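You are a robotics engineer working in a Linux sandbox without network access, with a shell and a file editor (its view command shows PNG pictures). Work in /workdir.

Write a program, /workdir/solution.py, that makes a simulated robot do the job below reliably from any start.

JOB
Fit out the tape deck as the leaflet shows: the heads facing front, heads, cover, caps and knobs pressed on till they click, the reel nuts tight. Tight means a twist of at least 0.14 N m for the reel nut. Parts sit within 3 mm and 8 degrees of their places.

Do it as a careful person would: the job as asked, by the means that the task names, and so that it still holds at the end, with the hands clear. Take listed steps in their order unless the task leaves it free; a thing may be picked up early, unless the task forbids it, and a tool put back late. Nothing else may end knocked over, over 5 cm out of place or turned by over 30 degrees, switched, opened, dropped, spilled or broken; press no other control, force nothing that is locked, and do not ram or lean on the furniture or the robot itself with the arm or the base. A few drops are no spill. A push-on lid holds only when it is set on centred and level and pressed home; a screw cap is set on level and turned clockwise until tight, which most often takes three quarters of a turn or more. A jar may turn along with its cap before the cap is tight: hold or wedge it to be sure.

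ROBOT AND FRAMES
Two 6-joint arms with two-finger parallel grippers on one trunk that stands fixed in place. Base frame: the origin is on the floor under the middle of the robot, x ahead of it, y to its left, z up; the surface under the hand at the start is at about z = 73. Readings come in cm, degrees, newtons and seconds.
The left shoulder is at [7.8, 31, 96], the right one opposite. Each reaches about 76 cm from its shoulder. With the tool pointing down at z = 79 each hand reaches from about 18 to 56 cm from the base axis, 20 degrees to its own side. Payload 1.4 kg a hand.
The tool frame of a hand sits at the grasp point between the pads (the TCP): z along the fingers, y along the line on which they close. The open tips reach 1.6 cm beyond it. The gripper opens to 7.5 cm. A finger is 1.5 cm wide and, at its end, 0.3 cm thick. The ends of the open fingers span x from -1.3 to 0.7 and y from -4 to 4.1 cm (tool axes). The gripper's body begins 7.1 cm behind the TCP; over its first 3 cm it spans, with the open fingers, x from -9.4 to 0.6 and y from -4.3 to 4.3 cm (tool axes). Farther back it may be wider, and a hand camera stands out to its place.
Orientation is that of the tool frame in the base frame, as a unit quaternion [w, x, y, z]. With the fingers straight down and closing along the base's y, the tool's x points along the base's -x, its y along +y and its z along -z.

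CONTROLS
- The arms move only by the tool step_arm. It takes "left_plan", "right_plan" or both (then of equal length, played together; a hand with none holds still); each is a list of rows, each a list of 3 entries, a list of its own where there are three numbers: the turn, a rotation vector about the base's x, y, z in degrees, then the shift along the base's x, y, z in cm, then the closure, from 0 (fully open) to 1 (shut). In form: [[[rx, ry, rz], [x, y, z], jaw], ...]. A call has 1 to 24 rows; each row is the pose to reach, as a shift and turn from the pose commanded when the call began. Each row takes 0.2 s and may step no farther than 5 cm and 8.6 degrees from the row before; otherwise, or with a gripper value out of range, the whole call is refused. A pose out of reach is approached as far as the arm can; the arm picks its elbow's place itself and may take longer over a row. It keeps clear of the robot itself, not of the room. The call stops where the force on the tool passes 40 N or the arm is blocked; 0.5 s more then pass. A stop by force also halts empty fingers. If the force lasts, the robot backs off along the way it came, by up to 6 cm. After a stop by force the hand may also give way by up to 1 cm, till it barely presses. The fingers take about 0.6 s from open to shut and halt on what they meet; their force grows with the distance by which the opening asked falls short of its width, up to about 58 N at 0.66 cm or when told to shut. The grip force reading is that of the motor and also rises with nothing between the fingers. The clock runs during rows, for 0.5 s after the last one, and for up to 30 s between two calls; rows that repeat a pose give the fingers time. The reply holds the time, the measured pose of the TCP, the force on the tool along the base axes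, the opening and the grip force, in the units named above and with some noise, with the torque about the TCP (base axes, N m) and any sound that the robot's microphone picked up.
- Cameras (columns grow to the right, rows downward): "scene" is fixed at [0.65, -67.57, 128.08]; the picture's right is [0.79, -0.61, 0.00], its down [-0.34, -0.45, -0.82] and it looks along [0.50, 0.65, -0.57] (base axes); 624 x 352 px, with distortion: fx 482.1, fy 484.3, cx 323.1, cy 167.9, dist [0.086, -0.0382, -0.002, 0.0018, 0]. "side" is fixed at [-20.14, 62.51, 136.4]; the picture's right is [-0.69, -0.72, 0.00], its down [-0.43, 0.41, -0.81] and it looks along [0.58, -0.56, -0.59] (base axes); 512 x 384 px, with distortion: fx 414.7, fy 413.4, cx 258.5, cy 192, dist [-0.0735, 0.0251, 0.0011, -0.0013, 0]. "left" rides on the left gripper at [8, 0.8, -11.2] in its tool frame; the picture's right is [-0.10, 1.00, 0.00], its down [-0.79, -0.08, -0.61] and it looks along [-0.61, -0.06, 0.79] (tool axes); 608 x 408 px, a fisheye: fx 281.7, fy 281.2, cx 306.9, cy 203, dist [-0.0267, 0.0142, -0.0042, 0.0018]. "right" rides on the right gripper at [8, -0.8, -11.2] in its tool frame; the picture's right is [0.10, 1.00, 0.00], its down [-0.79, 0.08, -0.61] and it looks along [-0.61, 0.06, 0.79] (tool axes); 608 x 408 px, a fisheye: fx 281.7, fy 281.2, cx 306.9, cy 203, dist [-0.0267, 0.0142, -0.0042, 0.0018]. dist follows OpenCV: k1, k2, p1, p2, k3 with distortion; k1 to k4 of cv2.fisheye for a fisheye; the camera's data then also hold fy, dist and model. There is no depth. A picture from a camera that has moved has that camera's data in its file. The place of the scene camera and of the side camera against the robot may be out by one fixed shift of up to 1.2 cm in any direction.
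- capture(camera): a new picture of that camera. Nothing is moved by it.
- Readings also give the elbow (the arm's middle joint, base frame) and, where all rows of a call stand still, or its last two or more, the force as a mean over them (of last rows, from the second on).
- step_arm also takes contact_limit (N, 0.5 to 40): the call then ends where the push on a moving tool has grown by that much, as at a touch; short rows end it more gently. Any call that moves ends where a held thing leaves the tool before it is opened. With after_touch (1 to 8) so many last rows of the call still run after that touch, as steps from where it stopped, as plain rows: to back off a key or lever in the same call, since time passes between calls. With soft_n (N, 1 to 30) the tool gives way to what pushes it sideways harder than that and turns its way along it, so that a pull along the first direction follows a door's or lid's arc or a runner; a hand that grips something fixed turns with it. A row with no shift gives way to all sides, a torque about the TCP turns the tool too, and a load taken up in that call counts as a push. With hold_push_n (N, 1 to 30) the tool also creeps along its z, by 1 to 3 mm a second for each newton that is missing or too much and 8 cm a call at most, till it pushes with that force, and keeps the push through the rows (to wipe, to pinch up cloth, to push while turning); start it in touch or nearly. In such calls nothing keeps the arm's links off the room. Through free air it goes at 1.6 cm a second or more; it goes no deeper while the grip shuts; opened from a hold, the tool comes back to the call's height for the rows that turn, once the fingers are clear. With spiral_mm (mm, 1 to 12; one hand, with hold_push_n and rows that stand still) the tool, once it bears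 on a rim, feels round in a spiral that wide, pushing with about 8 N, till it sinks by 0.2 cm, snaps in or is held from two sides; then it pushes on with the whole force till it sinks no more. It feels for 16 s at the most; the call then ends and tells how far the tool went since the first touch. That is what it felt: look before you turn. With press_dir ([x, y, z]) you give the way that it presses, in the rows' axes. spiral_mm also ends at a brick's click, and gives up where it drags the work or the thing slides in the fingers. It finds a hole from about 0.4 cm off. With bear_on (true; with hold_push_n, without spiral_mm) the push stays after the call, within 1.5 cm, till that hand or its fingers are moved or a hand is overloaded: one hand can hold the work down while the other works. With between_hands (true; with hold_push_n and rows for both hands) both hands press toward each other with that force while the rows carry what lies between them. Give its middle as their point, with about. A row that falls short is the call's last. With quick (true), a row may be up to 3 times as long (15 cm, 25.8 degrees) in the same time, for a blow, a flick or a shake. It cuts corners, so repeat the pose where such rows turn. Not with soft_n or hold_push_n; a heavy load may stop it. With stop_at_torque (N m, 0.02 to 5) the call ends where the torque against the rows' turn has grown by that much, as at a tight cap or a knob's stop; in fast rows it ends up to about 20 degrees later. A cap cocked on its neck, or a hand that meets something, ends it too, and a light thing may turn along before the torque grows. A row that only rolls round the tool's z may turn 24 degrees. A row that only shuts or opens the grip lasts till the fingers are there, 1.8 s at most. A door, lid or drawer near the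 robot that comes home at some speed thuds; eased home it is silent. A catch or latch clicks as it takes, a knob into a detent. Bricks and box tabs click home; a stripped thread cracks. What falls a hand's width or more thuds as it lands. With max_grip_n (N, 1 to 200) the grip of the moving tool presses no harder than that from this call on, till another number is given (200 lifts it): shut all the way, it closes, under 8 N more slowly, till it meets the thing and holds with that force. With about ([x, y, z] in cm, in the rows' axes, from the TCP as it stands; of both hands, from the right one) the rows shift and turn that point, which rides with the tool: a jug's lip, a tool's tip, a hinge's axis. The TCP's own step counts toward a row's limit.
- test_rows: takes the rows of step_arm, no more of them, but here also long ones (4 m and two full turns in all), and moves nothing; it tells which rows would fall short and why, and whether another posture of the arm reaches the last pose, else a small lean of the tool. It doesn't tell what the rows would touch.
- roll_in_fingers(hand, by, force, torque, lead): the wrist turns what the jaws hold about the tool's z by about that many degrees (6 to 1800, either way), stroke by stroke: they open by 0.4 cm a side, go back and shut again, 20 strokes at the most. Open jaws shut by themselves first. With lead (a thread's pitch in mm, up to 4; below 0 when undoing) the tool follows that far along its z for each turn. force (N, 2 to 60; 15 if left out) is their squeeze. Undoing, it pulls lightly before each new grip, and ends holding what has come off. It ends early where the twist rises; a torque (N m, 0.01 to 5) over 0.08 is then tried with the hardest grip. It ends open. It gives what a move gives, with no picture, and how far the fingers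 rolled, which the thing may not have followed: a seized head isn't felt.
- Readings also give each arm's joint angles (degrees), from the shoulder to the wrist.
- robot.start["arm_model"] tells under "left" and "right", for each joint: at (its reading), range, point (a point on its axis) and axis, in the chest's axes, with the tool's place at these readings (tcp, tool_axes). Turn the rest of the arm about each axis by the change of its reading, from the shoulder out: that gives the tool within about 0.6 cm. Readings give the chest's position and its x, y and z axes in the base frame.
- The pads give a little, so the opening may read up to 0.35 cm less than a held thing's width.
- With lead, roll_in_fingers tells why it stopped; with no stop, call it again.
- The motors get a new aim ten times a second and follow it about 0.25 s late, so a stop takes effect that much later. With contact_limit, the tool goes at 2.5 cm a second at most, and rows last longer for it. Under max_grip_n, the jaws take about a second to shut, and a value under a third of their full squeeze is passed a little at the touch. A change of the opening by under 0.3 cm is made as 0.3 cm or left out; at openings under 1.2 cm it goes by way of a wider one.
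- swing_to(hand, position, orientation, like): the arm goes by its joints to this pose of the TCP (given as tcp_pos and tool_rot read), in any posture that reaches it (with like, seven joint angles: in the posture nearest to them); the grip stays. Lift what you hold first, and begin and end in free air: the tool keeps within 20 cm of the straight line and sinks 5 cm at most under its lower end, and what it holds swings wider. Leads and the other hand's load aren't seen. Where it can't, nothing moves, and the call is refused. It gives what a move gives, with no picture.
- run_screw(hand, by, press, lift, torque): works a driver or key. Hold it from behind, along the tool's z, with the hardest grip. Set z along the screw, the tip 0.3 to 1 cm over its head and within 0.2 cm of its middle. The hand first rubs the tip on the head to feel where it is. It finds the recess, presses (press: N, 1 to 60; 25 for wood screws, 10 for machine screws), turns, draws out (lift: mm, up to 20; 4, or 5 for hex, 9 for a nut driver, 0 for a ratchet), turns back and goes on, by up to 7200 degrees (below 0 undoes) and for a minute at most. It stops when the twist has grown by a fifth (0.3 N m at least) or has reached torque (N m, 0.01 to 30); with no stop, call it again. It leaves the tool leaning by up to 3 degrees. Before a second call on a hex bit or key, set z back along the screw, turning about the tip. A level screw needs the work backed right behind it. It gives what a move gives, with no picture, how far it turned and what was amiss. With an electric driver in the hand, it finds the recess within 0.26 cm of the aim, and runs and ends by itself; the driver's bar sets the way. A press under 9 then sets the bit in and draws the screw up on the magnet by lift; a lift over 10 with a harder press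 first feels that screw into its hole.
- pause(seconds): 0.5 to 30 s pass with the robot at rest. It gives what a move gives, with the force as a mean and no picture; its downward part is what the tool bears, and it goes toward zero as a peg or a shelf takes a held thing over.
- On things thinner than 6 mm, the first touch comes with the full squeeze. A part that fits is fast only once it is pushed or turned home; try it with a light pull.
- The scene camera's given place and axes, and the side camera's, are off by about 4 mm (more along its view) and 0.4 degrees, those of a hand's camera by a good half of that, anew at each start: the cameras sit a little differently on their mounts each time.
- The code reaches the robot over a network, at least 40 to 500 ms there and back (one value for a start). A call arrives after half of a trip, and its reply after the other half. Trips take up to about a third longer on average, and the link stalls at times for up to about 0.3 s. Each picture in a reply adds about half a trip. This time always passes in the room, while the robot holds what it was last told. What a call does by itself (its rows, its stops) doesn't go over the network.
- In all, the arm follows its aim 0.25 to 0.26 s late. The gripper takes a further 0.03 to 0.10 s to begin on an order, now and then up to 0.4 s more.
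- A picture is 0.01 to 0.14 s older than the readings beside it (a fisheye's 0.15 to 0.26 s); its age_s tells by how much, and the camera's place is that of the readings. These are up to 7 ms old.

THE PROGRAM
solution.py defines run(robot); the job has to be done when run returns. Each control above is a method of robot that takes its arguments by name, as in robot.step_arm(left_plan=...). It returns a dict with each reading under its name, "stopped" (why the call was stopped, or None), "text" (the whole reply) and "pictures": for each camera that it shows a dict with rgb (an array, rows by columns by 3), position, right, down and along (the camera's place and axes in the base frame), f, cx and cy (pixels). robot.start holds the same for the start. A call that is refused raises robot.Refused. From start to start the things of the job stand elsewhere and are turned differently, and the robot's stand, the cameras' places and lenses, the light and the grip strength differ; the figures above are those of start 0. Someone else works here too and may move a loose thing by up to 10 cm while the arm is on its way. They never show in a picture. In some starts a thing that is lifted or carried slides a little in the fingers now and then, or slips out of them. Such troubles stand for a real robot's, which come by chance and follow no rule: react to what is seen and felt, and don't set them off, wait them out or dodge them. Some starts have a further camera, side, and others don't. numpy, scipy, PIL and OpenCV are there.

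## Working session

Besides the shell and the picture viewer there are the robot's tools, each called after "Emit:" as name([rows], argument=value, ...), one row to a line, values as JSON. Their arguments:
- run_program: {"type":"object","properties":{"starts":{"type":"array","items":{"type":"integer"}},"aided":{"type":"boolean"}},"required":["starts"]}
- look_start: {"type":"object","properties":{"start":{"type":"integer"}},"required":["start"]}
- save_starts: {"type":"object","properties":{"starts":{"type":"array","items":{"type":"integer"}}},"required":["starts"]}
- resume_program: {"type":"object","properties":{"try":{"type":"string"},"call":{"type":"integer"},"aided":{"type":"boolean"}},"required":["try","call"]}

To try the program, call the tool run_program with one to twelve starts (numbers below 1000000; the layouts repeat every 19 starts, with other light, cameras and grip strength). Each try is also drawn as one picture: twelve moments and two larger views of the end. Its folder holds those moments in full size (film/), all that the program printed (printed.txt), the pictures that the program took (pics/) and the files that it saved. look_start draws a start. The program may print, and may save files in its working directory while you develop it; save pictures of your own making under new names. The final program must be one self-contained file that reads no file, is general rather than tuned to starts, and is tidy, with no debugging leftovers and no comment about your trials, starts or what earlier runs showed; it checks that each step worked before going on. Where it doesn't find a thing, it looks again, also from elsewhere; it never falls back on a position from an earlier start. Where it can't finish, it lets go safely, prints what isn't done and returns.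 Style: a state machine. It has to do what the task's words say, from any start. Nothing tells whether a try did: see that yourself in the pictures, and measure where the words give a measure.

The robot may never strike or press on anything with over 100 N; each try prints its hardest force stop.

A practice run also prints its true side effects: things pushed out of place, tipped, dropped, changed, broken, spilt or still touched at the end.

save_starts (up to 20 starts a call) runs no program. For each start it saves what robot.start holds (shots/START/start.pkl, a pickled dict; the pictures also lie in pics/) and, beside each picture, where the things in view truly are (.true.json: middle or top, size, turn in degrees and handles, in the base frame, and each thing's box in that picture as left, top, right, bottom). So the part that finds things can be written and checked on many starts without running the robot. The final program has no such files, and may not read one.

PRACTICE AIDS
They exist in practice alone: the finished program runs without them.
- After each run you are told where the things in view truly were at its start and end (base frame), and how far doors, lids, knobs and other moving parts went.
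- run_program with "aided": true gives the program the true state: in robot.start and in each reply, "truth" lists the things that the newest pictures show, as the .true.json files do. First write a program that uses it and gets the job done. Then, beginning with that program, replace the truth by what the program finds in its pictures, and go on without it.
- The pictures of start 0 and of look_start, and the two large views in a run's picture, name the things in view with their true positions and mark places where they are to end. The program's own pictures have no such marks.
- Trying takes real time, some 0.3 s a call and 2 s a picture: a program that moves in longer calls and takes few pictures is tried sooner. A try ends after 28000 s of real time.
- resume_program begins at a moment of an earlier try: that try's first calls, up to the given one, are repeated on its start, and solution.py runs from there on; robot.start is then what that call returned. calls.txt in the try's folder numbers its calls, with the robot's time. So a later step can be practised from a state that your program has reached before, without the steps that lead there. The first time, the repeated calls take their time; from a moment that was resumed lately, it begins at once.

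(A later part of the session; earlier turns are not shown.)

```bash
cd /workdir; cat src/f_calibration.py src/g_arm.py
```

```text
# ---------------------------------------------------------------------------------------------- calibration

DEGREE = math.radians(1)
LEVERS = np.array([1, 1, 1, 20, 20, 20])  # make a camera's shifts and spins comparable


def cross_matrix(v):
    return np.cross(np.eye(3), v)


class Calibration:
    """Where hand and camera truly are in the world, learnt from pictures of the mat and the deck.

    The errors are the joints' offsets, their give under the arm's weight, and a shift and spin of the arm's foot.
    """

    USUAL = np.r_[np.zeros(6), np.array([0, 0.05, 0.2, 0.3, 0.9, 0]) * DEGREE, np.zeros(6)]
    DOUBT = np.r_[np.array([1.5, 1.5, 1.5, 2, 1.5, 4, 0.01, 0.06, 0.15, 0.3, 0.6, 0.01]) * DEGREE,
                  2, 2, 0.8, DEGREE, DEGREE, 4 * DEGREE]
    SCATTER = np.diag(np.repeat([0.05, 0.1 * DEGREE], 3) ** 2)  # what the errors don't explain of a camera's pose

    def __init__(self, kinematics, mount):
        self.kinematics, self.mount = kinematics, mount
        self.restart(np.eye(4))

    def restart(self, stand):
        """Forgets all, and takes a rough pose of the base frame in the world."""
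        self.stand, self.errors, self.covariance = stand, self.USUAL.copy(), np.diag(self.DOUBT ** 2)
        self.sightings, self.last = [], None

    def base(self):
        return moved(self.stand, self.errors[12:15], self.errors[15:], apply(self.stand, self.kinematics.points[0]))

    def model(self, q, load):
        """The tool's pose, and how the camera's changes with the errors."""
        base = self.base()
        tool, points, axes = self.kinematics.forward(q + self.errors[:6] + self.errors[6:12] * load)
        tool, points, axes = base @ tool, apply(base, points), axes @ base[:3, :3].T
        eye = apply(tool, self.mount[:3, 3])
        joints = np.vstack([np.cross(axes, eye - points).T, axes.T])
        foot = np.block([[np.eye(3), cross_matrix(points[0] - eye)], [np.zeros((3, 3)), np.eye(3)]])
        return tool, np.hstack([joints, joints * load, foot])

    def load(self, q):
        return self.kinematics.gravity(*self.kinematics.forward(q))

    def remainder(self, tool):
        """What the last picture showed beyond the model, as far as it still holds at this pose."""
        if self.last is None:
            return np.zeros(6)
        change = difference(tool, self.last[0])
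        return self.last[1] * math.exp(-np.sum(change[:3] ** 2) / 15 ** 2 - np.sum(change[3:] ** 2) / (30 * DEGREE) ** 2)

    def tool(self, reading):
        """The tool's true pose for a pose that the motors tell."""
        q = self.kinematics.solve(reading)[0][0]
        tool = self.model(q, self.load(q))[0]
        return moved(tool, *np.split(self.remainder(tool), 2))

    def joints(self, tools):
        """About the joint angles that the motors tell at these true poses, and the room to their limits."""
        return self.kinematics.solve(inverse(self.base()) @ tools, self.errors[:6] + self.errors[6:12] * (0, 10, 5, 1, 0, 0))

    def reading(self, tool):
        """The pose that the motors tell when the tool is truly at this one."""
        wanted = moved(tool, *np.split(-self.remainder(tool), 2))
        reading = inverse(self.base()) @ wanted
        for _ in range(3):
            q = self.kinematics.solve(reading)[0][0]
            exact = self.base() @ self.kinematics.forward(q + self.errors[:6] + self.errors[6:12] * self.load(q))[0]
            reading = self.kinematics.forward(q)[0] @ inverse(exact) @ wanted
        return reading

    def doubt(self, reading):
        """The covariance of the camera's pose."""
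        q = self.kinematics.solve(reading)[0][0]
        jacobian = self.model(q, self.load(q))[1]
        return jacobian @ self.covariance @ jacobian.T + self.SCATTER

    def learn(self, reading, camera, information):
        q = self.kinematics.solve(reading)[0][0]
        weight = information @ np.linalg.inv(np.eye(6) + self.SCATTER @ information)
        self.sightings = self.sightings[:8] + self.sightings[8:][-40:] + [(q, self.load(q), camera, weight)]
        for _ in range(3 if len(self.sightings) < 8 else 1):
            total, pull = np.diag(self.DOUBT ** -2), (self.USUAL - self.errors) / self.DOUBT ** 2
            for angles, load, seen, weight in self.sightings:
                tool, jacobian = self.model(angles, load)
                miss = difference(seen, tool @ self.mount)
                trust = 1.0 if len(self.sightings) < 8 else min(1.0, 30 / (miss @ weight @ miss + 1e-9))
                total, pull = total + trust * jacobian.T @ weight @ jacobian, pull + trust * jacobian.T @ weight @ miss
            self.covariance = np.linalg.inv(total)
            self.errors = self.errors + self.covariance @ pull
        self.correct(reading, camera)

    def correct(self, reading, camera):
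        """Notes what the model misses of a camera pose that a picture showed."""
        q = self.kinematics.solve(reading)[0][0]
        tool = self.model(q, self.load(q))[0]
        self.last = tool, difference(camera @ inverse(self.mount), tool)


def fit_mount(view, mount, opening):
    """The camera's pose in the tool's frame, from where the open fingers show, and the share of their edges found."""
    edges, own = finger_edges(opening), view.in_hand()
    own.camera = mount
    shifts = grid(*[spread(-0.4, 0.4, 0.08)] * 3).reshape(-1, 3)
    scores = sum(own.support(part, shifts, 1.0) for part in np.array_split(edges, 12))
    motion = np.r_[-shifts[np.argmax(scores)], 0, 0, 0]
    stiffness = np.diag(np.repeat([0.2, 0.15 * DEGREE], 3) ** -2.0)
    for reach in (3, 2, 1.5, 1.5):
        own.camera = moved(mount, motion[:3], motion[3:])
        normals, weights = own.match(edges, reach)
        misfit, slope = own.misfit(edges[:, :3], normals)
        jacobian = -np.c_[slope, np.cross(edges[:, :3] - own.eye, slope)]
        weighted = jacobian.T * weights * robust_weights(misfit, reach / 2) * 0.25
        motion = motion - np.linalg.solve(weighted @ jacobian + stiffness, weighted @ misfit + stiffness @ motion)
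    return moved(mount, motion[:3], motion[3:]), np.mean((weights > 0.3) & (abs(misfit) < 0.7))


@dataclass
class Fix:
    """A camera's pose as a picture shows it, with the deck's place on the mat."""
    camera: np.ndarray
    information: np.ndarray
    deck: np.ndarray
    deck_doubt: np.ndarray
    on_mat: np.ndarray  # of the bold marks in sight: how many were found, and how many there are
    on_deck: np.ndarray

    @property
    def found(self):
        return self.on_mat[0] + self.on_deck[0]

    def sound(self):
        return self.found > 30 and self.found > 0.45 * self.on_mat[1] + 0.8 * self.on_deck[1]


def locate(view, doubt, things, deck_at, deck_doubt, with_mat=True, start=np.zeros(6)):
    """Fits the camera's pose, from a start beside the expected one, and the deck's x, y and heading to their marks."""
    view, expected = copy.copy(view), view.camera
    marks = placed(deck_at, DECK_MARKS)
    if with_mat:
        facing_away = np.sum((view.eye - MAT_EDGE[:, :3]) * np.cross(MAT_EDGE[:, 3:6], EZ), axis=1) < -1
        marks = np.vstack([marks, MAT_RIM, MAT_LINES, MAT_EDGE[facing_away]])
    of_deck = np.arange(len(marks)) < len(DECK_MARKS)
    range_ = np.linalg.norm(marks[:, :3] - view.eye, axis=1)
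    keep = (range_ < 55) & (view.eye[2] - marks[:, 2] > 0.1 * range_) & view.shows(marks[:, :3], things, 0.2)
    marks, of_deck, range_ = marks[keep], of_deck[keep], range_[keep]
    bold = marks[:, 9] == 0
    stiffness = np.zeros((9, 9))
    stiffness[:6, :6], stiffness[6:, 6:] = np.linalg.inv(doubt), np.linalg.inv(deck_doubt)
    spread_cm = math.sqrt(np.trace(doubt[:3, :3]) + (np.trace(deck_doubt[:2, :2]) if of_deck.any() else 0))
    reach = np.clip(2.5 * view.focal[0] * (spread_cm / 22 + math.sqrt(np.trace(doubt[3:, 3:]))), 3, 16)
    motion, information, good = np.r_[start, 0, 0, 0], np.zeros((9, 9)), np.zeros(len(marks), bool)
    view.camera = moved(expected, start[:3], start[3:])

    def deck_motion():
        return moved(deck_at, (*motion[6:8], 0), motion[8] * EZ) @ inverse(deck_at)

    for reach in np.r_[np.geomspace(reach, 2, 2 + int(math.log2(reach / 2) * 1.5)), 1.5] if bold.sum() > 10 else ():
        used = np.ones(len(marks), bool) if reach < 5 else bold
        now = np.where(of_deck[:, None], placed(deck_motion(), marks), marks)
        normals, weights = view.match(now[used], reach)
        for scale in np.geomspace(max(0.5, reach / 2), max(0.5, reach / 6), 4):
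            points = np.where(of_deck[:, None], apply(deck_motion(), marks[:, :3]), marks[:, :3])[used]
            misfit, slope = view.misfit(points, normals)
            by_deck = np.c_[slope[:, :2], np.cross(points - deck_at[:3, 3], slope)[:, 2]] * of_deck[used, None]
            jacobian = np.c_[-slope, -np.cross(points - view.eye, slope), by_deck]
            weighted = jacobian.T * weights * robust_weights(misfit, scale) * 0.15
            information = weighted @ jacobian
            motion = motion - np.linalg.solve(information + stiffness, weighted @ misfit + stiffness @ motion)
            turned = moved(expected, motion[:3], motion[3:6])
            normals, view.camera = normals @ view.camera[:3, :3] @ turned[:3, :3].T, turned
        good[used] = (weights > 0.3) & (abs(misfit) < 0.8)
    shared = information[:6, 6:] @ np.linalg.solve(information[6:, 6:] + stiffness[6:, 6:], information[6:, :6])
    return Fix(view.camera, information[:6, :6] - shared, deck_motion() @ deck_at, np.linalg.inv(information + stiffness)[6:, 6:],
               *(np.array([(good & bold & of).sum(), (bold & of).sum()]) for of in (~of_deck, of_deck)))


def locate_surely(view, doubt, things, deck_at, deck_doubt):
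    """Like locate; while too few marks are found, it tries again with more doubt and from other likely poses."""
    fix = locate(view, doubt, things, deck_at, deck_doubt)
    doubt, deck_doubt = 4 * doubt + np.diag(0.2 / LEVERS) ** 2, deck_doubt + np.diag([0.15, 0.15, 0.3 * DEGREE]) ** 2
    sizes, ways = np.linalg.eigh(doubt * np.outer(LEVERS, LEVERS))
    for step in [np.zeros(6)] + [f * math.sqrt(sizes[k]) * ways[:, k] / LEVERS for k in (5, 4, 3) for f in (0.8, -0.8)]:
        if fix.found > 0.75 * fix.on_mat[1] + 0.9 * fix.on_deck[1]:
            break
        other = locate(view, doubt, things, deck_at, deck_doubt, start=step if step.any() else difference(fix.camera, view.camera))
        fix = other if other.found > 1.03 * fix.found else fix
    return fix


def find_rectangles(feature, xs, ys, half, band):
    """Poses of rectangles that have much of a feature inside and little just outside, the best ones first."""
    step = xs[1] - xs[0]
    pad = int((math.hypot(*half) + band) / step) + 2
    feature = np.pad(feature, pad, constant_values=np.nan).astype(np.float32)
    outline = rectangle(-half[0], half[0], -half[1], half[1], 0, 2.0)
    outward = band * np.cross(outline[:, 3:], EZ)
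    inside = grid(spread(1 - half[0], half[0] - 1, 4), spread(1 - half[1], half[1] - 1, 4), (0,)).reshape(-1, 3)

    def at(points, angle):
        cells = np.round(points @ turn(EZ, angle).T / step).astype(int) + pad
        return np.array([feature[i:i + len(xs), j:j + len(ys)] for i, j, _ in cells])

    found = []
    for angle in range(0, 180, 3):
        score = np.nansum(at(outline[:, :3] - outward, angle) - at(outline[:, :3] + outward, angle), axis=0)
        score = cv2.GaussianBlur(score + np.nansum(at(inside, angle) - 0.7, axis=0), (0, 0), 0.7 * band / step)
        i, j = np.unravel_index(np.argmax(score), score.shape)
        found.append((score[i, j], pose((xs[i], ys[j], 0), turn(EZ, angle))))
    return [at for _, at in sorted(found, key=lambda f: -f[0])]


def find_deck(view, doubt):
    """Finds the deck, whose plate is a bright rectangle, in a view whose world is the base frame."""
    xs, ys = np.arange(20, 76, 0.7), np.arange(-45, 45, 0.7)
    points = grid(xs, ys, (MAT_HEIGHT + PLATE_Z,)).reshape(-1, 3)
    brightness = np.where(view.shows(points, margin=0.5), np.log(sample(view.colour, view.pixels(points)).mean(1) + 8), np.nan)
    bright = np.clip((brightness - np.nanpercentile(brightness, 95) + 0.75) / 0.3, 0, 1).reshape(len(xs), len(ys))
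    rectangles = find_rectangles(bright, xs, ys, PLATE, 1.2)[:4]
    for shift, rough, flip in itertools.product([0 * EX, EX, -EX, EY, -EY], rectangles, (0, 180)):
        at = pose((0, 0, MAT_HEIGHT + PLATE_Z)) @ rough @ pose(1.5 * shift, turn(EZ, flip))
        fix = locate(view, doubt, [Thing('deck', DECK, at)], at, 1e-8 * np.eye(3), with_mat=False)
        if fix.on_deck[0] > max(150, 0.85 * fix.on_deck[1]):
            return fix
    return None


def find_mat(view, deck_at):
    """The pose of the mat under the deck, by its pale rim, in a view whose world is the base frame."""
    rim = rectangle(*(np.outer(np.add(MAT_INNER, MAT_OUTER) / 2, (-1, 1)).ravel()), 0, 2.0)
    across = 0.8 * np.cross(rim[:, 3:], EZ)
    shifts = grid(spread(-3.2, 3.2, 0.25), spread(-2, 2, 0.2), (0,)).reshape(-1, 3) @ turn(EZ, 90)
    red, choices = np.log(view.colour[..., 0] + 8), []
    for angle in spread(-104, -76, 0.4):
        at = pose(deck_at[:3, 3] - PLATE_Z * EZ, turn(EZ, angle))
        shown = view.shows(apply(at, rim[:, :3]), [Thing('deck', DECK, deck_at)], 0.5)
        inner, middle, outer = (sample(red, view.pixels(apply(at, (rim[:, :3] + k * across)[shown]) + shifts[:, None])) for k in (-1, 0, 1))
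        scores = np.clip(middle - np.maximum(inner, outer), -0.1, 0.6).sum(1)
        choices.append((scores.max() - 0.3 * np.linalg.norm(shifts[np.argmax(scores)]), pose(shifts[np.argmax(scores)]) @ at))
    return max(choices, key=lambda choice: choice[0])[1]


# ---------------------------------------------------------------------------------------------- the arms

ROW_SHIFT, ROW_TURN, MOST_ROWS = 4.6, 8.0, 24


def camera_pose(picture):
    return pose(picture['position'], square_axes([picture['right'], picture['down'], picture['along']]))


def hand_axes(direction, tilt):
    """The tool's axes with the fingers closing level and pointing down, but tilted toward a heading."""
    return turn(EZ, direction) @ turn(EY, -tilt) @ np.diag([-1.0, 1.0, -1.0])


def tip_at(point, axes):
    return pose(point - axes @ TIP, axes)


class Arm:
    """One arm with its camera. It takes and gives true poses in the world."""

    def __init__(self, robot, side, bench):
        start = robot.start
        self.robot, self.side, self.bench = robot, side, bench
        self.closure = 0.0
        self.note(start)
        kinematics = Kinematics(start['arm_model'][side], pose(start['chest position'], square_axes(start['chest axes'])))
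        self.calibration = Calibration(kinematics, inverse(self.reading) @ camera_pose(start['pictures'][side]))

    def note(self, reply):
        w, x, y, z = reply[f'{self.side}_tool_rot']
        self.reading = pose(reply[f'{self.side}_tcp_pos'], Rotation.from_quat([x, y, z, w]).as_matrix())
        self.opening, self.reply = reply[f'{self.side}_gripper_width'], reply

    @property
    def tool(self):
        return self.calibration.tool(self.reading)

    def play(self, rows, **options):
        """Plays rows of shifts and rotation vectors (radians) in the base frame."""
        plan = [[np.degrees(row[3:]).round(3).tolist(), row[:3].round(3).tolist(), float(self.closure)] for row in rows]
        self.note(self.robot.step_arm(**{f'{self.side}_plan': plan}, **options))
        return self.reply

    def move(self, *tools, pace=1.0, **options):
        """Moves through true poses. The rows count from where the arm reads, so that they make up for its lag."""
        path, last = [], self.reading
        for reading in map(self.calibration.reading, tools):
            way = difference(reading, last)
            count = math.ceil(max(np.linalg.norm(way[:3]) / ROW_SHIFT, np.linalg.norm(way[3:]) / DEGREE / ROW_TURN, 0.01) / pace)
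            path += [moved(last, *np.split(way * (k + 1) / count, 2)) for k in range(count)]
            last = reading
        origin = self.reading
        for first in range(0, len(path), MOST_ROWS):
            part = path[first:first + MOST_ROWS]
            if self.play([difference(p, origin) for p in part], **options)['stopped']:
                return False
            origin = part[-1]
        return True

    def settle(self, tool, tolerance=0.1, tries=3, about=TIP):
        """Corrects what the soft joints leave over, as measured at a point in the tool's frame."""
        for _ in range(tries):
            now = self.tool
            if np.linalg.norm(apply(now, about) - apply(tool, about)) < tolerance and np.linalg.norm(difference(now, tool)[3:]) < 1.5 * DEGREE:
                break
            self.move(tool)

    def open_to(self, opening, **options):
        self.closure = float(np.clip(1 - opening / FULL_OPENING, 0, 1))
        self.play([np.zeros(6)], **options)

    def direction(self, way):
        """A true direction as the rows must name it."""
        tool = self.tool
        return unit(self.calibration.reading(moved(tool, way))[:3, 3] - self.calibration.reading(tool)[:3, 3]).round(4).tolist()

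    def picture(self):
        """A view from where the camera is believed to be."""
        tool = self.tool
        return View(self.robot.capture(camera=self.side)['pictures'][self.side], tool @ self.calibration.mount, tool, hand_at(self.opening))

    def look(self):
        """A view, put in its place by the marks on mat and deck if it shows enough of them."""
        view, bench, calibration = self.picture(), self.bench, self.calibration
        fix = locate_surely(view, calibration.doubt(self.reading), bench.things, bench.deck.pose, bench.deck_doubt)
        view.placed, view.fix = fix.sound(), fix
        if view.placed:
            view.camera, view.tool = fix.camera, fix.camera @ inverse(calibration.mount)
            bench.deck.pose, bench.deck_doubt = fix.deck, fix.deck_doubt + DECK_DRIFT
            calibration.learn(self.reading, fix.camera, fix.information)
        return view

    def find_bearings(self):
        """Finds the camera's mount, the deck and, for the first arm, the mat, from where the open hand is."""
        bench, calibration = self.bench, self.calibration
        calibration.restart(np.eye(4))
        view = self.picture()
        mount, share = fit_mount(view, calibration.mount, self.opening)
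        if share > 0.7:
            calibration.mount, view.camera = mount, view.tool @ mount
        fix = find_deck(view, calibration.doubt(self.reading))
        if fix is None:
            return False
        if bench.deck is None:
            view.camera, view.tool = fix.camera, fix.camera @ inverse(calibration.mount)
            bench.deck = Thing('deck', DECK, inverse(find_mat(view, fix.deck)) @ fix.deck)
        stand = bench.deck.pose @ inverse(fix.deck)
        turned = np.kron(np.eye(2), stand[:3, :3])
        calibration.restart(stand)
        calibration.learn(self.reading, stand @ fix.camera, turned @ fix.information @ turned.T)
        return True


DECK_DRIFT = np.diag([0.02, 0.02, 0.03 * DEGREE]) ** 2


class Bench:
    """What is known of the things on the table."""

    def __init__(self):
        self.deck, self.deck_doubt = None, np.diag([0.2, 0.2, 0.5 * DEGREE]) ** 2
        self.parts = []

    @property
    def things(self):
        return [self.deck] + self.parts
```

```bash
cd /workdir; cat dev/xp.py dev/lib.py solution.py
```

```text
# helpers for experiments
import sys; sys.path.insert(0,'/workdir/dev')
import lib; lib.load(globals(),'g')
import json,time,builtins
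np.set_printoptions(suppress=True,precision=2,linewidth=200)
LOG=open('log.txt','w',buffering=1)
def say(*a): print(*a,file=LOG)
def truth(start):
    out={}
    for cam in ('scene','side','left','right'):
        try: j=json.load(open(f'/workdir/shots/{start}/pics/000_{cam}.true.json'))
        except FileNotFoundError: continue
        for t in (j if isinstance(j,list) else j['things']): out[(t['name'],tuple(t.get('middle') or t.get('top')))]=t
    return list(out.values())
def track(thing,views,bench,reach=1.5):
    others=[t for t in bench.things if t is not thing]
    shifts=grid(spread(-reach,reach,.1),spread(-reach,reach,.1),(0,)).reshape(-1,3)
    s=support(thing.shape,thing.pose,views,others,shifts,1.0)
    at=refine(thing.shape,pose(shifts[np.argmax(s)])@thing.pose,views,freedom_of([EX*.3,EY*.3]),others)
    say('track',thing.name,at[:3,3],at[:3,3]-thing.pose[:3,3],support(thing.shape,at,views,others)); thing.pose=at
def in_hand(thing,grip,view):
    v=view.in_hand()
    shifts=grid(spread(-.4,.4,.08),(0,),spread(-.4,.4,.08)).reshape(-1,3)
    s=support(thing.shape,grip,[v],(),shifts,.7)
    at=refine(thing.shape,pose(shifts[np.argmax(s)])@grip,[v],freedom_of([EX*.2,EZ*.2,EY*.05],[EY*3,EX*1]))
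    d=difference(at,grip); say('in hand',d[:3],np.degrees(d[3:]),support(thing.shape,at,[v])); return at
def look(a):
    v=a.look(); say('look',a.robot.n,v.placed,v.fix.on_mat,v.fix.on_deck); return v
def report(a,tag):
    o=a.reply; say(tag,a.robot.n,'t',o['time'],'tip',apply(a.tool,TIP),'F',o[a.side+'_ft_force'],'w',a.opening,o[a.side+'_grip_force'],o['stopped'])
def begin(robot,sides):
    bench=Bench(); arms={s:Arm(robot,s,bench) for s in ('left','right')}
    for s in sides:
        a=arms[s]; sg=1 if s=='left' else -1
        a.move(pose((34,sg*14,103),hand_axes(-sg*15,5)))
        say('bearings',s,a.find_bearings(),bench.deck.pose[:3,3],heading(bench.deck.pose[:3,0])); 
        if len(bench.parts)==0: bench.parts=[Thing('reel',REEL,pose((x,8,3.2))) for x in (-35.5,35.5)]
        look(a); park(a)
    return bench,arms
def park(a):
    sg=1 if a.side=='left' else -1
    t=a.tool; a.move(moved(t,(0,0,max(0,17-t[2,3]))),a.calibration.base()@pose((27,sg*38,97),hand_axes(0,0)))
def radial(a,p):
    d=p-apply(a.calibration.base(),a.calibration.kinematics.points[0]); return heading(d),np.linalg.norm(d[:2])
def travel(a,t,z=14):
    s=a.tool; a.move(moved(s,(0,0,max(0,z-apply(s,TIP)[2]))),moved(t,(0,0,max(0,z-apply(t,TIP)[2]))),t)
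def pick(a,thing,tilt,width,h=None,direction=None,force=25):
    bench=a.bench
    h=0.4+0.6*math.sin(math.radians(tilt)) if h is None else h
    R=hand_axes(radial(a,thing.pose[:3,3])[0] if direction is None else direction,tilt)
    g=lambda up:tip_at(thing.pose[:3,3]+(h+up)*EZ,R)
    a.closure=1-min(7.5,width+1.6)/7.5
    travel(a,g(5)); v=look(a); track(thing,[v],bench); a.move(g(2.5)); v2=look(a); track(thing,[v,v2],bench,.3)
    a.move(g(1.2)); report(a,'near'); a.move(g(0),pace=.3); report(a,'down'); say('want',apply(g(0),TIP))
    a.settle(g(0),.15,2); report(a,'settled')
    a.open_to(0,max_grip_n=force); report(a,'shut'); grip=inverse(a.tool)@thing.pose; grip[1,3]=0
    a.move(moved(a.tool,(0,0,3)),pace=.5); report(a,'lift'); return grip
def hover(a,thing,grip,seat,up,round_=True):
    def tool(up):
        t=pose(up*EZ)@seat@inverse(grip)
        if round_: t=moved(t,spin=EZ*math.radians(radial(a,seat[:3,3])[0]-heading(-t[:3,0])),about=seat[:3,3])
        return t
    travel(a,tool(up+1)); v=look(a); grip=in_hand(thing,grip,v); a.move(tool(up)); report(a,'hover')
    a.settle(tool(up),.1,3,grip[:3,3]); v=look(a); grip=in_hand(thing,grip,v)
    at=a.tool@grip; say('part over seat',at[:3,3]-seat[:3,3],'lean',at[:3,2]); return grip
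def insert(a,grip,seat,push=15,spiral=4):
    o=a.play([np.zeros(6)]*2,hold_push_n=push,spiral_mm=spiral,press_dir=a.direction(-EZ)); say(o['text']); report(a,'pushed')
    at=a.tool@grip; say('part over seat',at[:3,3]-seat[:3,3],'lean',at[:3,2])
def release(a,thing,seat,width):
    a.open_to(width+1.0); report(a,'open'); a.move(moved(a.tool,(0,0,4)),pace=.5); v=look(a)
    others=[t for t in a.bench.things if t is not thing]
    at=refine(thing.shape,seat,[v],freedom_of([EZ*.5,EX*.03,EY*.03]),others,(5,3,1.5)); say('seen',at[:3,3]-seat[:3,3],support(thing.shape,at,[v],others)); thing.pose=at
def brief(o): return {k:v for k,v in o.items() if 'heard' in k or 'went' in k or 'stopped' in k or 'reach' in k or 'roll' in k or 'twist' in k}
def lower(a,grip,seat,top,press=None):
    """contact-limited descent, spiral only if it stays on the post"""
    at=a.tool@grip; goal=moved(a.tool,seat[:3,3]-at[:3,3]); goal[2,3]-=.5
    a.move(goal,pace=.25,contact_limit=6); report(a,'lowered'); at=a.tool@grip; say(brief(a.reply),'part over seat',at[:3,3]-seat[:3,3])
    if at[2,3]-seat[2,3]>top-.3:
        o=a.play([np.zeros(6)]*2,hold_push_n=press or 10,spiral_mm=5,press_dir=a.direction(-EZ)); report(a,'spiral'); at=a.tool@grip; say(brief(o),'part over seat',at[:3,3]-seat[:3,3])
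    elif press:
        a.move(moved(a.tool,(0,0,-2.5)),pace=.15,contact_limit=press); report(a,'pressed'); at=a.tool@grip; say(brief(a.reply),'part over seat',at[:3,3]-seat[:3,3])
def level_axes(direction,down,side):
    z=turn(EZ,direction)@turn(EY,down)@EX; x=turn(EZ,direction)@EY*(1 if side=='right' else -1); return np.c_[x,np.cross(z,x),z]
def do_reel(a,b,bench,reel,k):
    sg=1 if a.side=='right' else -1
    def at(centre,direction,down,back=0,up=0): 
        return pose(centre+EZ*(.6+up)-(5.4+back)*(turn(EZ,direction)@EX),level_axes(direction,down,a.side))
    c=reel.pose[:3,3]; others=[t for t in bench.things if t is not reel]
    a.closure=1-3.0/7.5
    s=a.tool; a.move(moved(s,(0,0,max(0,18-s[2,3]))),at(c,90,25,4,12),at(c,90,6,4,8)); report(a,'high'); say(a.reply[a.side+'_joint angles']); v=look(a); track(reel,[v],bench,.5); c=reel.pose[:3,3]
    a.move(at(c,90,6,4,.6),pace=.5,contact_limit=10); report(a,'low'); v=look(a)
    seen=refine(REEL,reel.pose,[v],freedom_of([EX*.2,EY*.2,EZ*.3]),others); say('reel seen',seen[:3,3]-c,support(REEL,seen,[v],others))
    a.settle(at(c,90,6,3,.3),.1,2); a.move(at(c,90,6,0,.3),pace=.3,contact_limit=8); report(a,'in'); say('want',apply(at(c,90,6,0,.3),TIP))
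    t0=a.tool; a.open_to(0,max_grip_n=12); report(a,'shut')
    a.move(at(c,90,0,0,1.6),pace=.3,max_grip_n=200); report(a,'lifted'); a.move(at(c,90,0,0,9)); report(a,'up'); bench.parts.remove(reel)
    grip=inverse(pose((*t0[:2,3],c[2]+.6),level_axes(heading(t0[:3,2]),0,a.side)))@reel.pose
    S=bench.deck.pose@pose((*SPINDLES[k],1.9)); d=90+sg*72
    def over(up): 
        R=level_axes(d,0,a.side); return pose(S[:3,3]+up*EZ-R@grip[:3,3],R)
    mid=moved(over(7),(sg*6,-3,0))
    a.move(mid,over(4.3)); report(a,'over'); say(a.reply[a.side+'_joint angles'],brief(a.reply)); v=look(a); a.settle(over(3.8),.1,2,grip[:3,3]); v=look(a)
    own=a.tool@grip; say('own estimate',own[:3,3]-S[:3,3],own[:3,2])
    g2=refine(REEL,grip,[v.in_hand()],freedom_of([EX*.3,EZ*.3,EY*.05],[EX*2,EZ*2])); e=a.tool@g2; say('own picture',e[:3,3]-S[:3,3],e[:3,2],support(REEL,g2,[v.in_hand()]))
    b.closure=0; b.move(tip_at(S[:3,3]+(-sg*8,-9,14),hand_axes(90-sg*35,10))); w=look(b)
    seen=refine(REEL,own,[w],freedom_of([EX*.4,EY*.4,EZ*.3],[EX*2,EY*2]),[Thing('h',hand_at(1.2),a.tool)],(8,5,3,1.5,1.5)); say('observer',seen[:3,3]-S[:3,3],seen[:3,2],support(REEL,seen,[w]))
    grip=inverse(a.tool)@seen; a.settle(over(3.5),.1,2,grip[:3,3]); say('now',(a.tool@grip)[:3,3]-S[:3,3])
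    lower(a,grip,pose(.3*EZ)@S,2.5); look(b)
    a.open_to(2.0); report(a,'open'); t=a.tool; a.move(moved(t,-4*t[:3,2]),pace=.3); report(a,'back'); a.move(moved(a.tool,(0,0,10)))
    w=look(b); seen=refine(REEL,S,[w],freedom_of([EX*.03,EY*.03,EZ*.5],[EX*2,EY*2]),[],(5,3,1.5)); say('reel ends',seen[:3,3]-S[:3,3],seen[:3,2],support(REEL,seen,[w])); reel.pose=seen; bench.parts.append(reel); park(b)
def nut_height(a,nut,S):
    v=look(a); at=refine(NUT,nut.pose,[v],freedom_of([EZ*.5,EX*.03,EY*.03],[EX*2,EY*2]),[],(5,3,1.5)); say('nut seen',at[:3,3]-S[:3,3],at[:3,2],support(NUT,at,[v])); nut.pose=at
def torque(a): return a.reply[a.side+'_wrist_torque']
import sys,glob,pickle,os,time,json
def load(ns,upto=None):
    for f in sorted(glob.glob('/workdir/src/[a-z]_*.py')):
        if upto and os.path.basename(f)[0]>upto: break
        exec(compile(open(f).read(),f,'exec'),ns)
import threading,traceback
def watchdog(seconds):
    main=threading.main_thread().ident
    def bark():
        time.sleep(seconds)
        print('WATCHDOG'); traceback.print_stack(sys._current_frames().get(main),file=sys.stdout); sys.stdout.flush(); os._exit(3)
    threading.Thread(target=bark,daemon=True).start()
class Recorder:
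    """logs all calls to calls.pkl"""
    def __init__(s,robot):
        s._r=robot; s.start=robot.start; s.Refused=robot.Refused; s._f=open('calls.pkl','wb'); pickle.dump(('start',{},s._pack(robot.start)),s._f); s.n=0
    def _pack(s,o):
        import cv2
        if 'pictures' not in o: return o
        return {**o,'pictures':{k:{**p,'rgb':cv2.imencode('.png',p['rgb'])[1]} for k,p in o['pictures'].items()}}
    def __getattr__(s,name):
        def call(**kw):
            s.n+=1
            o=getattr(s._r,name)(**kw); pickle.dump((name,kw,s._pack(o)),s._f); s._f.flush(); return o
        return call
def calls(run):
    import cv2
    out=[]
    with open(f'/workdir/runs/{run}/calls.pkl','rb') as f:
        while True:
            try: out.append(pickle.load(f))
            except (EOFError,pickle.UnpicklingError): return out
def unpack(o):
    import cv2
    if 'pictures' not in o: return o
    return {**o,'pictures':{k:{**p,'rgb':cv2.imdecode(p['rgb'],1)} for k,p in o['pictures'].items()}}
import sys,os; sys.path.insert(0,'/workdir/dev')
from xp import *
def simple(a,name,shape,xy,seat,top,w,tilt,h=None,press=None,keep=False):
    bench=a.bench; say('=====',name); th=Thing(name,shape,pose(xy)); bench.parts.append(th)
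    grip=pick(a,th,tilt,w,h=h); S=bench.deck.pose@pose(seat); bench.parts.remove(th)
    grip=hover(a,th,grip,S,top-seat[2]+.7); lower(a,grip,S,top-seat[2],press)
    if keep: th.pose=a.tool@grip; return th,S,grip
    release(a,th,S,w); bench.parts.append(th)
def run(robot):
    lib.watchdog(1500); robot=lib.Recorder(robot); n=int(os.getcwd().split('start')[-1])//19
    bench,arms=begin(robot,['right','left']); L,R=arms['left'],arms['right']
    if n==0:
        simple(R,'table',REEL_TABLE,(28.5,1.5,0),(*SPINDLES[1],.3),4.7,5.4,25,1.0); do_reel(R,L,bench,bench.parts[1],1)
        a=R; nut,S,grip=simple(a,'nut',NUT,(22.8,2.5,0),(*SPINDLES[1],3.1),4.7,2.9,35,1.1,keep=True)
        a.open_to(4.2); nut_height(a,nut,S); d0=radial(a,S[:3,3])[0]
        for k in range(9):
            at=lambda d:tip_at(np.r_[S[:2,3],nut.pose[2,3]+1.0],hand_axes(d0+d,35))
            a.move(*[at(d) for d in np.linspace(0 if k==0 else -35,35,10)[1:]]); a.settle(at(35),.15,2); a.open_to(0,max_grip_n=15); say('before',torque(a)); t=a.tool
            a.move(*[moved(t,(0,0,-.001*d),-EZ*d*DEGREE,S[:3,3]) for d in np.arange(7,71,7)],stop_at_torque=.2); report(a,'turned'); say(np.degrees(difference(a.tool,t)[3:]),torque(a),brief(a.reply))
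            a.open_to(4.2); nut_height(a,nut,S)
        a.move(moved(a.tool,(0,0,5)))
    if n==1:
        simple(L,'table',REEL_TABLE,(-23.5,10,0),(*SPINDLES[0],.3),4.7,5.4,15,1.0); do_reel(L,R,bench,bench.parts[0],0)
        a=L; nut,S,grip=simple(a,'nut',NUT,(-22.8,2.5,0),(*SPINDLES[0],3.1),4.7,2.9,0,.9,keep=True)
        a.open_to(4.2); nut_height(a,nut,S)
        for k in range(5):
            a.note(robot.roll_in_fingers(hand='left',by=180,force=15,torque=.2,lead=1.0)); report(a,'rolled'); say([l for l in a.reply['text'].split('\n') if not l.startswith(('left_','right_','chest'))],torque(a)); a.closure=1-a.opening/7.5; nut_height(a,nut,S)
        a.move(moved(a.tool,(0,0,5)))
    if n==2:
        a=L
        for x,k,tilt in ((-33.8,2,15),(-22.2,0,45)):
            say('===== head'); th=Thing('head',HEAD,pose((x,-10.7,1.0))); bench.parts.append(th)
            grip=pick(a,th,tilt,1.6,h=.8,direction=90); S=bench.deck.pose@pose((*SLOTS[k],.8)); bench.parts.remove(th)
            grip=hover(a,th,grip,S,1.4,False); lower(a,grip,S,.65,25); release(a,th,S,1.7)
        park(a); a=R
        say('===== cover'); th=Thing('cover',COVER,pose((40.2,-7.5,0),turn(EZ,90))); bench.parts.append(th)
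        a.closure=.2; g=lambda up:tip_at(apply(th.pose,(3,0,1.6+up)),hand_axes(heading(th.pose[:3,0]),0))
        travel(a,g(6)); v=look(a); track(th,[v],bench); a.move(g(2)); a.move(g(0),pace=.3); report(a,'down'); a.open_to(0,max_grip_n=25); report(a,'shut'); grip=inverse(a.tool)@th.pose; a.move(moved(a.tool,(0,0,3))); bench.parts.remove(th)
        S=bench.deck.pose@pose((0,-5.2,0)); grip=hover(a,th,grip,S,3.3,False); lower(a,grip,S,1.8,25); release(a,th,S,3.4)
    if n==3:
        a=R; D=bench.deck.pose; a.closure=.9
        for tilt,y in ((65,12.5),(75,14)):
            t=lambda z:tip_at(apply(D,(-1,y,z)),hand_axes(90,tilt)); a.move(t(14),t(10)); look(a); a.move(t(.6),pace=.2,contact_limit=6); report(a,'camera test'); say(inverse(D)@a.tool); a.move(t(14))
        a.closure=1-1.2/7.5
        for y in (0,-6):
            t=lambda z:pose(apply(D,(-0.5,y+9,z)),level_axes(90,0,'right')); a.move(t(14),t(10)); look(a); a.move(t(2),pace=.2,contact_limit=6); report(a,'rail test'); say(inverse(D)@a.tool); a.move(t(14))
```

View /workdir/start0/pics/000_side.png

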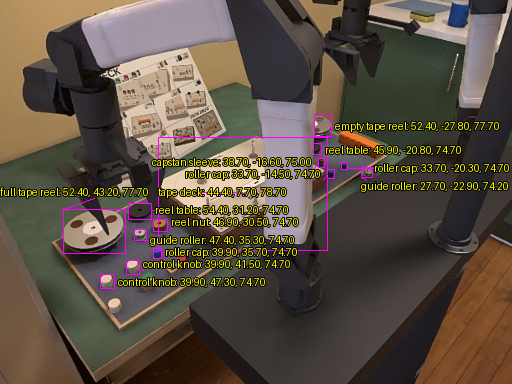

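```bash
cd /workdir; cat dev/reelik.py dev/t_find.py dev/mont.py; ls runs runs/011_start*/; cat runs/011_start38/log.txt | head -80; ls v
```

```text
import sys; sys.path.insert(0,'/workdir/dev')
from lib import *; load(globals(),'g')
st=calls('010_start0')[0][2]
K={s:Kinematics(st['arm_model'][s],pose(st['chest position'],square_axes(st['chest axes']))) for s in ('left','right')}
def level_axes(direction,down,sg):
    z=turn(EZ,direction)@turn(EY,down)@EX; x=turn(EZ,direction)@EY*sg; return np.c_[x,np.cross(z,x),z]
lay=[]
for s in range(19):
    j=json.load(open(f'/workdir/shots/{s}/pics/000_scene.true.json'))['things']; d=[t for t in j if t['name']=='tape deck'][0]; lay.append((d['centre'][0],d['centre'][1],d['yaw']))
print(lay)
H=list(range(-100,101,10))
def row(side,c,down,sg):
    P=np.array([pose(c-5.4*turn(EZ,h)@EX,level_axes(h,down,sg)) for h in H]); q,r=K[side].solve(P)
    return ''.join('#' if x>6 else '+' if x>2 else '-' if x>0 else '.' for x in r)
print('heading (base) -100..100;  pick down 6 | 12 | 20 | 30 || place down 0 | 4')
for s,(x,y,yaw) in enumerate(lay):
    for side,sg in (('left',-1),('right',1)):
        c=np.array([x+8,y-sg*35.5,77.7]); t=np.array([x,y,81.4])+turn(EZ,yaw)@(sg*8.5,5,0)
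        print('%2d'%s,side[0],'%3.0f %3.0f'%(x,y),*[row(side,c,d,sg) for d in (6,12,20,30)],'||',*[row(side,t,d,sg) for d in (0,4)])
import sys; sys.path.insert(0,'/workdir/dev')
from lib import *; load(globals(),'f')
from mont import mont
np.set_printoptions(suppress=True,precision=2,linewidth=200)
def toolp(o,side):
    q=o[side+'_tool_rot']; return pose(o[side+'_tcp_pos'],Rotation.from_quat(q[1:]+q[:1]).as_matrix())
def campose(p): return pose(p['position'],square_axes([p['right'],p['down'],p['along']]))
reels=[Thing("r",REEL,pose((x,8,3.2))) for x in (-35.5,35.5)]
def survey(d,verbose=False,k0=0):
    st,log=pickle.load(open(d,'rb')); out=[]; cal={}; t0=time.time(); seqs={}; deck=None; txt=''; dd=np.diag([.2,.2,.01])**2
    for side in ('left','right'):
        seq=[(st,st['pictures'][side])]+[(o,c['pictures'][side]) for s,o,c in log if s==side]; seq[0],seq[k0]=seq[k0],seq[0]; seqs[side]=seq
        K=Kinematics(st['arm_model'][side],pose(st['chest position'],square_axes(st['chest axes'])))
        o,p=seq[0]; rd=toolp(o,side); m=inverse(rd)@campose(p); v=View(p,rd@m,rd,hand_at(7.5))
        m2,sh=fit_mount(v,m,7.5); c=cal[side]=Calibration(K,m2); v.camera=rd@m2
        f=find_deck(v,c.doubt(rd)); txt+=' | '
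        if f is None:
            seq[0],seq[1]=seq[1],seq[0]; o,p=seq[0]; rd=toolp(o,side); v=View(p,rd@m2,rd,hand_at(7.5)); f=find_deck(v,c.doubt(rd))
        if f is None: continue
        v.camera=f.camera; v.tool=f.camera@inverse(m2)
        if deck is None:
            M=find_mat(v,f.deck); deck=Thing('deck',DECK,inverse(M)@f.deck); txt+=' mat %s %.0f'%(M[:2,3].round(0),heading(M[:3,0]))
        stand=deck.pose@inverse(f.deck); c.restart(stand); c.learn(rd,stand@f.camera,np.kron(np.eye(2),stand[:3,:3])@f.information@np.kron(np.eye(2),stand[:3,:3].T))
        for o,p in seq:
            rd=toolp(o,side); t=c.tool(rd); v=View(p,t@c.mount,t,hand_at(7.5)); f=locate_surely(v,c.doubt(rd),[deck]+reels,deck.pose,dd)
            txt+=' %d+%d'%(100*f.on_mat[0]/max(1,f.on_mat[1]),100*f.on_deck[0]/max(1,f.on_deck[1]))
            if f.sound(): deck.pose,dd=f.deck,f.deck_doubt+np.diag([.02,.02,.0005])**2; c.learn(rd,f.camera,f.information); v.camera=f.camera; v.tool=f.camera@inverse(c.mount); v.side=side; out.append(v)
            else: txt+='!!'
    if verbose: print(d[9:-8],deck.pose[:2,3],'%.2f'%heading(deck.pose[:3,0]),txt,'%.1fs'%(time.time()-t0))
    return st,log,out,deck,cal
if __name__=='__main__':
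    for d in sorted(glob.glob('runs/00[67]_*/log.pkl')): survey(d,True)
import cv2, numpy as np,glob,sys,os
def mont(ims,cols,scale=1.,out='v/a.png',labels=None,gain=1.):
    ims=[cv2.resize(np.clip(i*float(gain),0,255).astype('uint8'),None,fx=scale,fy=scale,interpolation=cv2.INTER_CUBIC) for i in ims]
    h=max(i.shape[0] for i in ims); w=max(i.shape[1] for i in ims)
    rows=(len(ims)+cols-1)//cols
    M=np.zeros((rows*h,cols*w,3),'uint8')
    for k,i in enumerate(ims):
        y,x=k//cols*h,k%cols*w
        M[y:y+i.shape[0],x:x+i.shape[1]]=i if i.ndim==3 else i[...,None]
        if labels: cv2.putText(M,str(labels[k]),(x+3,y+14),0,0.5,(0,255,255),1,cv2.LINE_AA)
    cv2.imwrite(out,M)
runs:
002_start3
003_start0
004_start12
005_start0
006_start1
006_start2
006_start3
006_start4
006_start5
006_start6
006_start7
006_start8
006_start9
007_start0
007_start10
007_start11
007_start12
007_start13
007_start14
007_start15
007_start16
007_start17
007_start18
008_start0
008_start19
009_start0
009_start38
010_start0
011_start0
011_start19
011_start38
011_start57

runs/011_start0/:
calls.pkl
calls.txt
film
film.png
log.txt
pics
printed.txt
solution.py

runs/011_start19/:
calls.pkl
calls.txt
film
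film.png
log.txt
pics
printed.txt
solution.py

runs/011_start38/:
calls.pkl
calls.txt
film
film.png
log.txt
pics
printed.txt
solution.py

runs/011_start57/:
calls.pkl
calls.txt
film
film.png
log.txt
pics
printed.txt
solution.py
bearings right True [0. 0. 5.] 0.20000659404495186
look 3 True [104 139] [280 290]
bearings left True [ 0.03 -0.03  5.  ] 0.09618821572024548
look 7 True [95 95] [328 339]
===== head
look 10 True [113 119] [215 241]
track head [-33.79 -10.69   1.  ] [0.01 0.01 0.  ] [0.61]
look 12 True [104 111] [195 213]
track head [-33.79 -10.67   1.  ] [0.   0.01 0.  ] [0.68]
near 13 t 15.4 tip [-33.82 -10.54   3.02] F [1.3, 0.5, 0.7] w 3.19 0.0 None
down 14 t 16.4 tip [-33.7  -10.74   1.81] F [0.6, 0.6, 0.8] w 3.19 0.0 None
want [-33.79 -10.67   1.8 ]
settled 14 t 16.4 tip [-33.7  -10.74   1.81] F [0.6, 0.6, 0.8] w 3.19 0.0 None
shut 15 t 18.1 tip [-33.75 -10.76   1.81] F [0.2, 0.8, -0.2] w 1.95 20.0 None
lift 16 t 19.3 tip [-33.77 -10.79   4.62] F [0.0, -0.1, -2.2] w 1.95 20.2 None
look 18 True [108 141] [302 310]
in hand [0.45 0.01 0.47] [-0.08 -0.8  -0.  ] [0.38]
hover 19 t 24.3 tip [ 3.21 -5.11  8.54] F [-0.5, 0.4, 1.0] w 1.92 23.8 None
look 22 True [107 135] [297 306]
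in hand [-0.24  0.01  0.32] [-0.03 -1.27 -0.  ] [0.51]
part over seat [0.   0.31 1.05] lean [ 0.   -0.02  1.  ]
lowered 23 t 28.1 tip [ 3.3  -5.1   8.24] F [-2.9, 2.4, 0.4] w 1.92 23.4 stopped in row 2 (left hand): the force on the tool changed by as much as was asked; the commanded pose now lies on the row's line, as far along as the tool got
{'stopped': "stopped in row 2 (left hand): the force on the tool changed by as much as was asked; the commanded pose now lies on the row's line, as far along as the tool got", 'stopped in row 2 (left hand)': "the force on the tool changed by as much as was asked; the commanded pose now lies on the row's line, as far along as the tool got"} part over seat [-0.09  0.22  0.81]
spiral 24 t 45.5 tip [ 3.69 -5.43  8.08] F [6.0, -2.1, 7.0] w 1.92 24.0 None
{'stopped': None, 'the left tool went since the first touch': [-0.14, -0.18, -0.06]} part over seat [ 0.29 -0.02  0.66]
open 25 t 46.6 tip [ 4.01 -6.5   7.71] F [0.4, 0.9, 1.9] w 2.73 0.1 None
look 27 True [141 178] [295 311]
seen [-0.    0.    0.15] [0.07]
===== head
look 29 True [147 199] [192 249]
track head [-22.17 -10.68   1.  ] [0.03 0.02 0.  ] [0.55]
look 31 True [147 213] [59 62]
track head [-22.21 -10.67   1.  ] [-0.04  0.01  0.  ] [0.59]
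near 32 t 54.3 tip [-22.21 -10.65   2.98] F [0.6, -0.7, 3.2] w 3.22 0.0 None
down 33 t 55.2 tip [-22.2  -10.66   1.79] F [-0.2, 0.8, 3.3] w 3.22 0.1 None
want [-22.21 -10.67   1.8 ]
settled 33 t 55.2 tip [-22.2  -10.66   1.79] F [-0.2, 0.8, 3.3] w 3.22 0.1 None
shut 34 t 56.9 tip [-22.21 -10.64   1.83] F [-0.3, -1.0, 0.0] w 1.95 23.4 None
lift 35 t 58.1 tip [-22.25 -10.68   4.79] F [1.4, 0.1, -3.8] w 1.95 23.9 None
look 37 True [51 85] [294 321]
in hand [-0.34 -0.    0.38] [ 0.05 -0.3  -0.  ] [0.61]
hover 38 t 62.7 tip [-3.51 -5.72  8.11] F [1.5, -1.3, 0.6] w 1.95 23.4 None
look 42 True [57 96] [290 315]
in hand [ 0.31  0.01 -0.41] [-0.07  0.19  0.  ] [0.59]
part over seat [ 0.01 -0.49  1.36] lean [0. 0. 1.]
lowered 43 t 68.0 tip [-3.27 -5.19  7.28] F [0.6, -0.6, -1.9] w 1.95 23.7 stopped in row 2 (left hand): the force on the tool changed by as much as was asked; the commanded pose now lies on the row's line, as far along as the tool got
{'stopped': "stopped in row 2 (left hand): the force on the tool changed by as much as was asked; the commanded pose now lies on the row's line, as far along as the tool got", 'stopped in row 2 (left hand)': "the force on the tool changed by as much as was asked; the commanded pose now lies on the row's line, as far along as the tool got"} part over seat [ 0.1  -0.    0.69]
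spiral 44 t 85.3 tip [-3.12 -5.17  6.57] F [-2.2, -0.3, 13.7] w 1.95 24.0 None
{'stopped': None, 'the left tool went since the first touch': [-0.16, -0.17, -0.51]} part over seat [ 0.32  0.1  -0.02]
open 45 t 86.8 tip [-3.86 -5.19  6.3 ] F [-2.1, 0.0, 10.9] w 2.73 0.0 None
look 47 True [ 64 103] [293 314]
seen [ 0.   -0.   -0.12] [0.11]
===== cover
look 50 True [143 148] [104 112]
track cover [40.17 -7.43  0.  ] [-0.03  0.07  0.  ] [0.82]
down 52 t 96.2 tip [40.11 -4.36  1.62] F [-0.9, -0.2, 2.0] w 6.01 0.1 None
shut 53 t 98.5 tip [40.17 -4.33  1.56] F [-0.4, -0.2, 2.8] w 3.16 22.0 None
look 56 False [95 95] [102 199]
in hand [-0.1   0.    0.17] [ 0.02  0.21 -0.  ] [0.66]
hover 57 t 104.8 tip [ 7.51 -4.98 14.07] F [-5.2, -3.6, -1.4] w 3.16 22.2 None
look 61 False [92 92] [102 198]
in hand [-0.06  0.    0.02] [-0.06  0.37 -0.  ] [0.64]
part over seat [ 4.55 -0.14  6.83] lean [0.01 0.01 1.  ]
lowered 62 t 109.8 tip [ 6.92 -4.66 12.53] F [-4.2, -3.3, -1.5] w 3.16 22.1 None
{'stopped': None, 'right hand out of reach, approached as far as the arm can': 'row 2 (row 2: joint 6 at its end (1 is at the shoulder); short by 1.0 cm and 0.0 degrees)'} part over seat [ 4.03 -0.03  5.79]
spiral 63 t 129.5 tip [ 6.78 -4.35  7.98] F [-2.1, -1.9, 10.2] w 3.1 21.9 None
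{'stopped': None, 'right hand out of reach, approached as far as the arm can': 'row 2 (row 2: joint 6 at its end (1 is at the shoulder); short by 0.0 cm and 0.0 degrees)', 'the right tool went since the first touch': [0.24, 0.32, -0.47]} part over seat [3.87 0.34 1.27]
open 64 t 130.7 tip [ 7.27 -4.96  7.41] F [-0.1, -0.2, 1.6] w 4.4 0.0 None
look 66 True [71 71] [117 184]
seen [-0.    0.   -0.04] [0.14]
a.png
b.png
c.png
mean_left.png
mean_right.png
```

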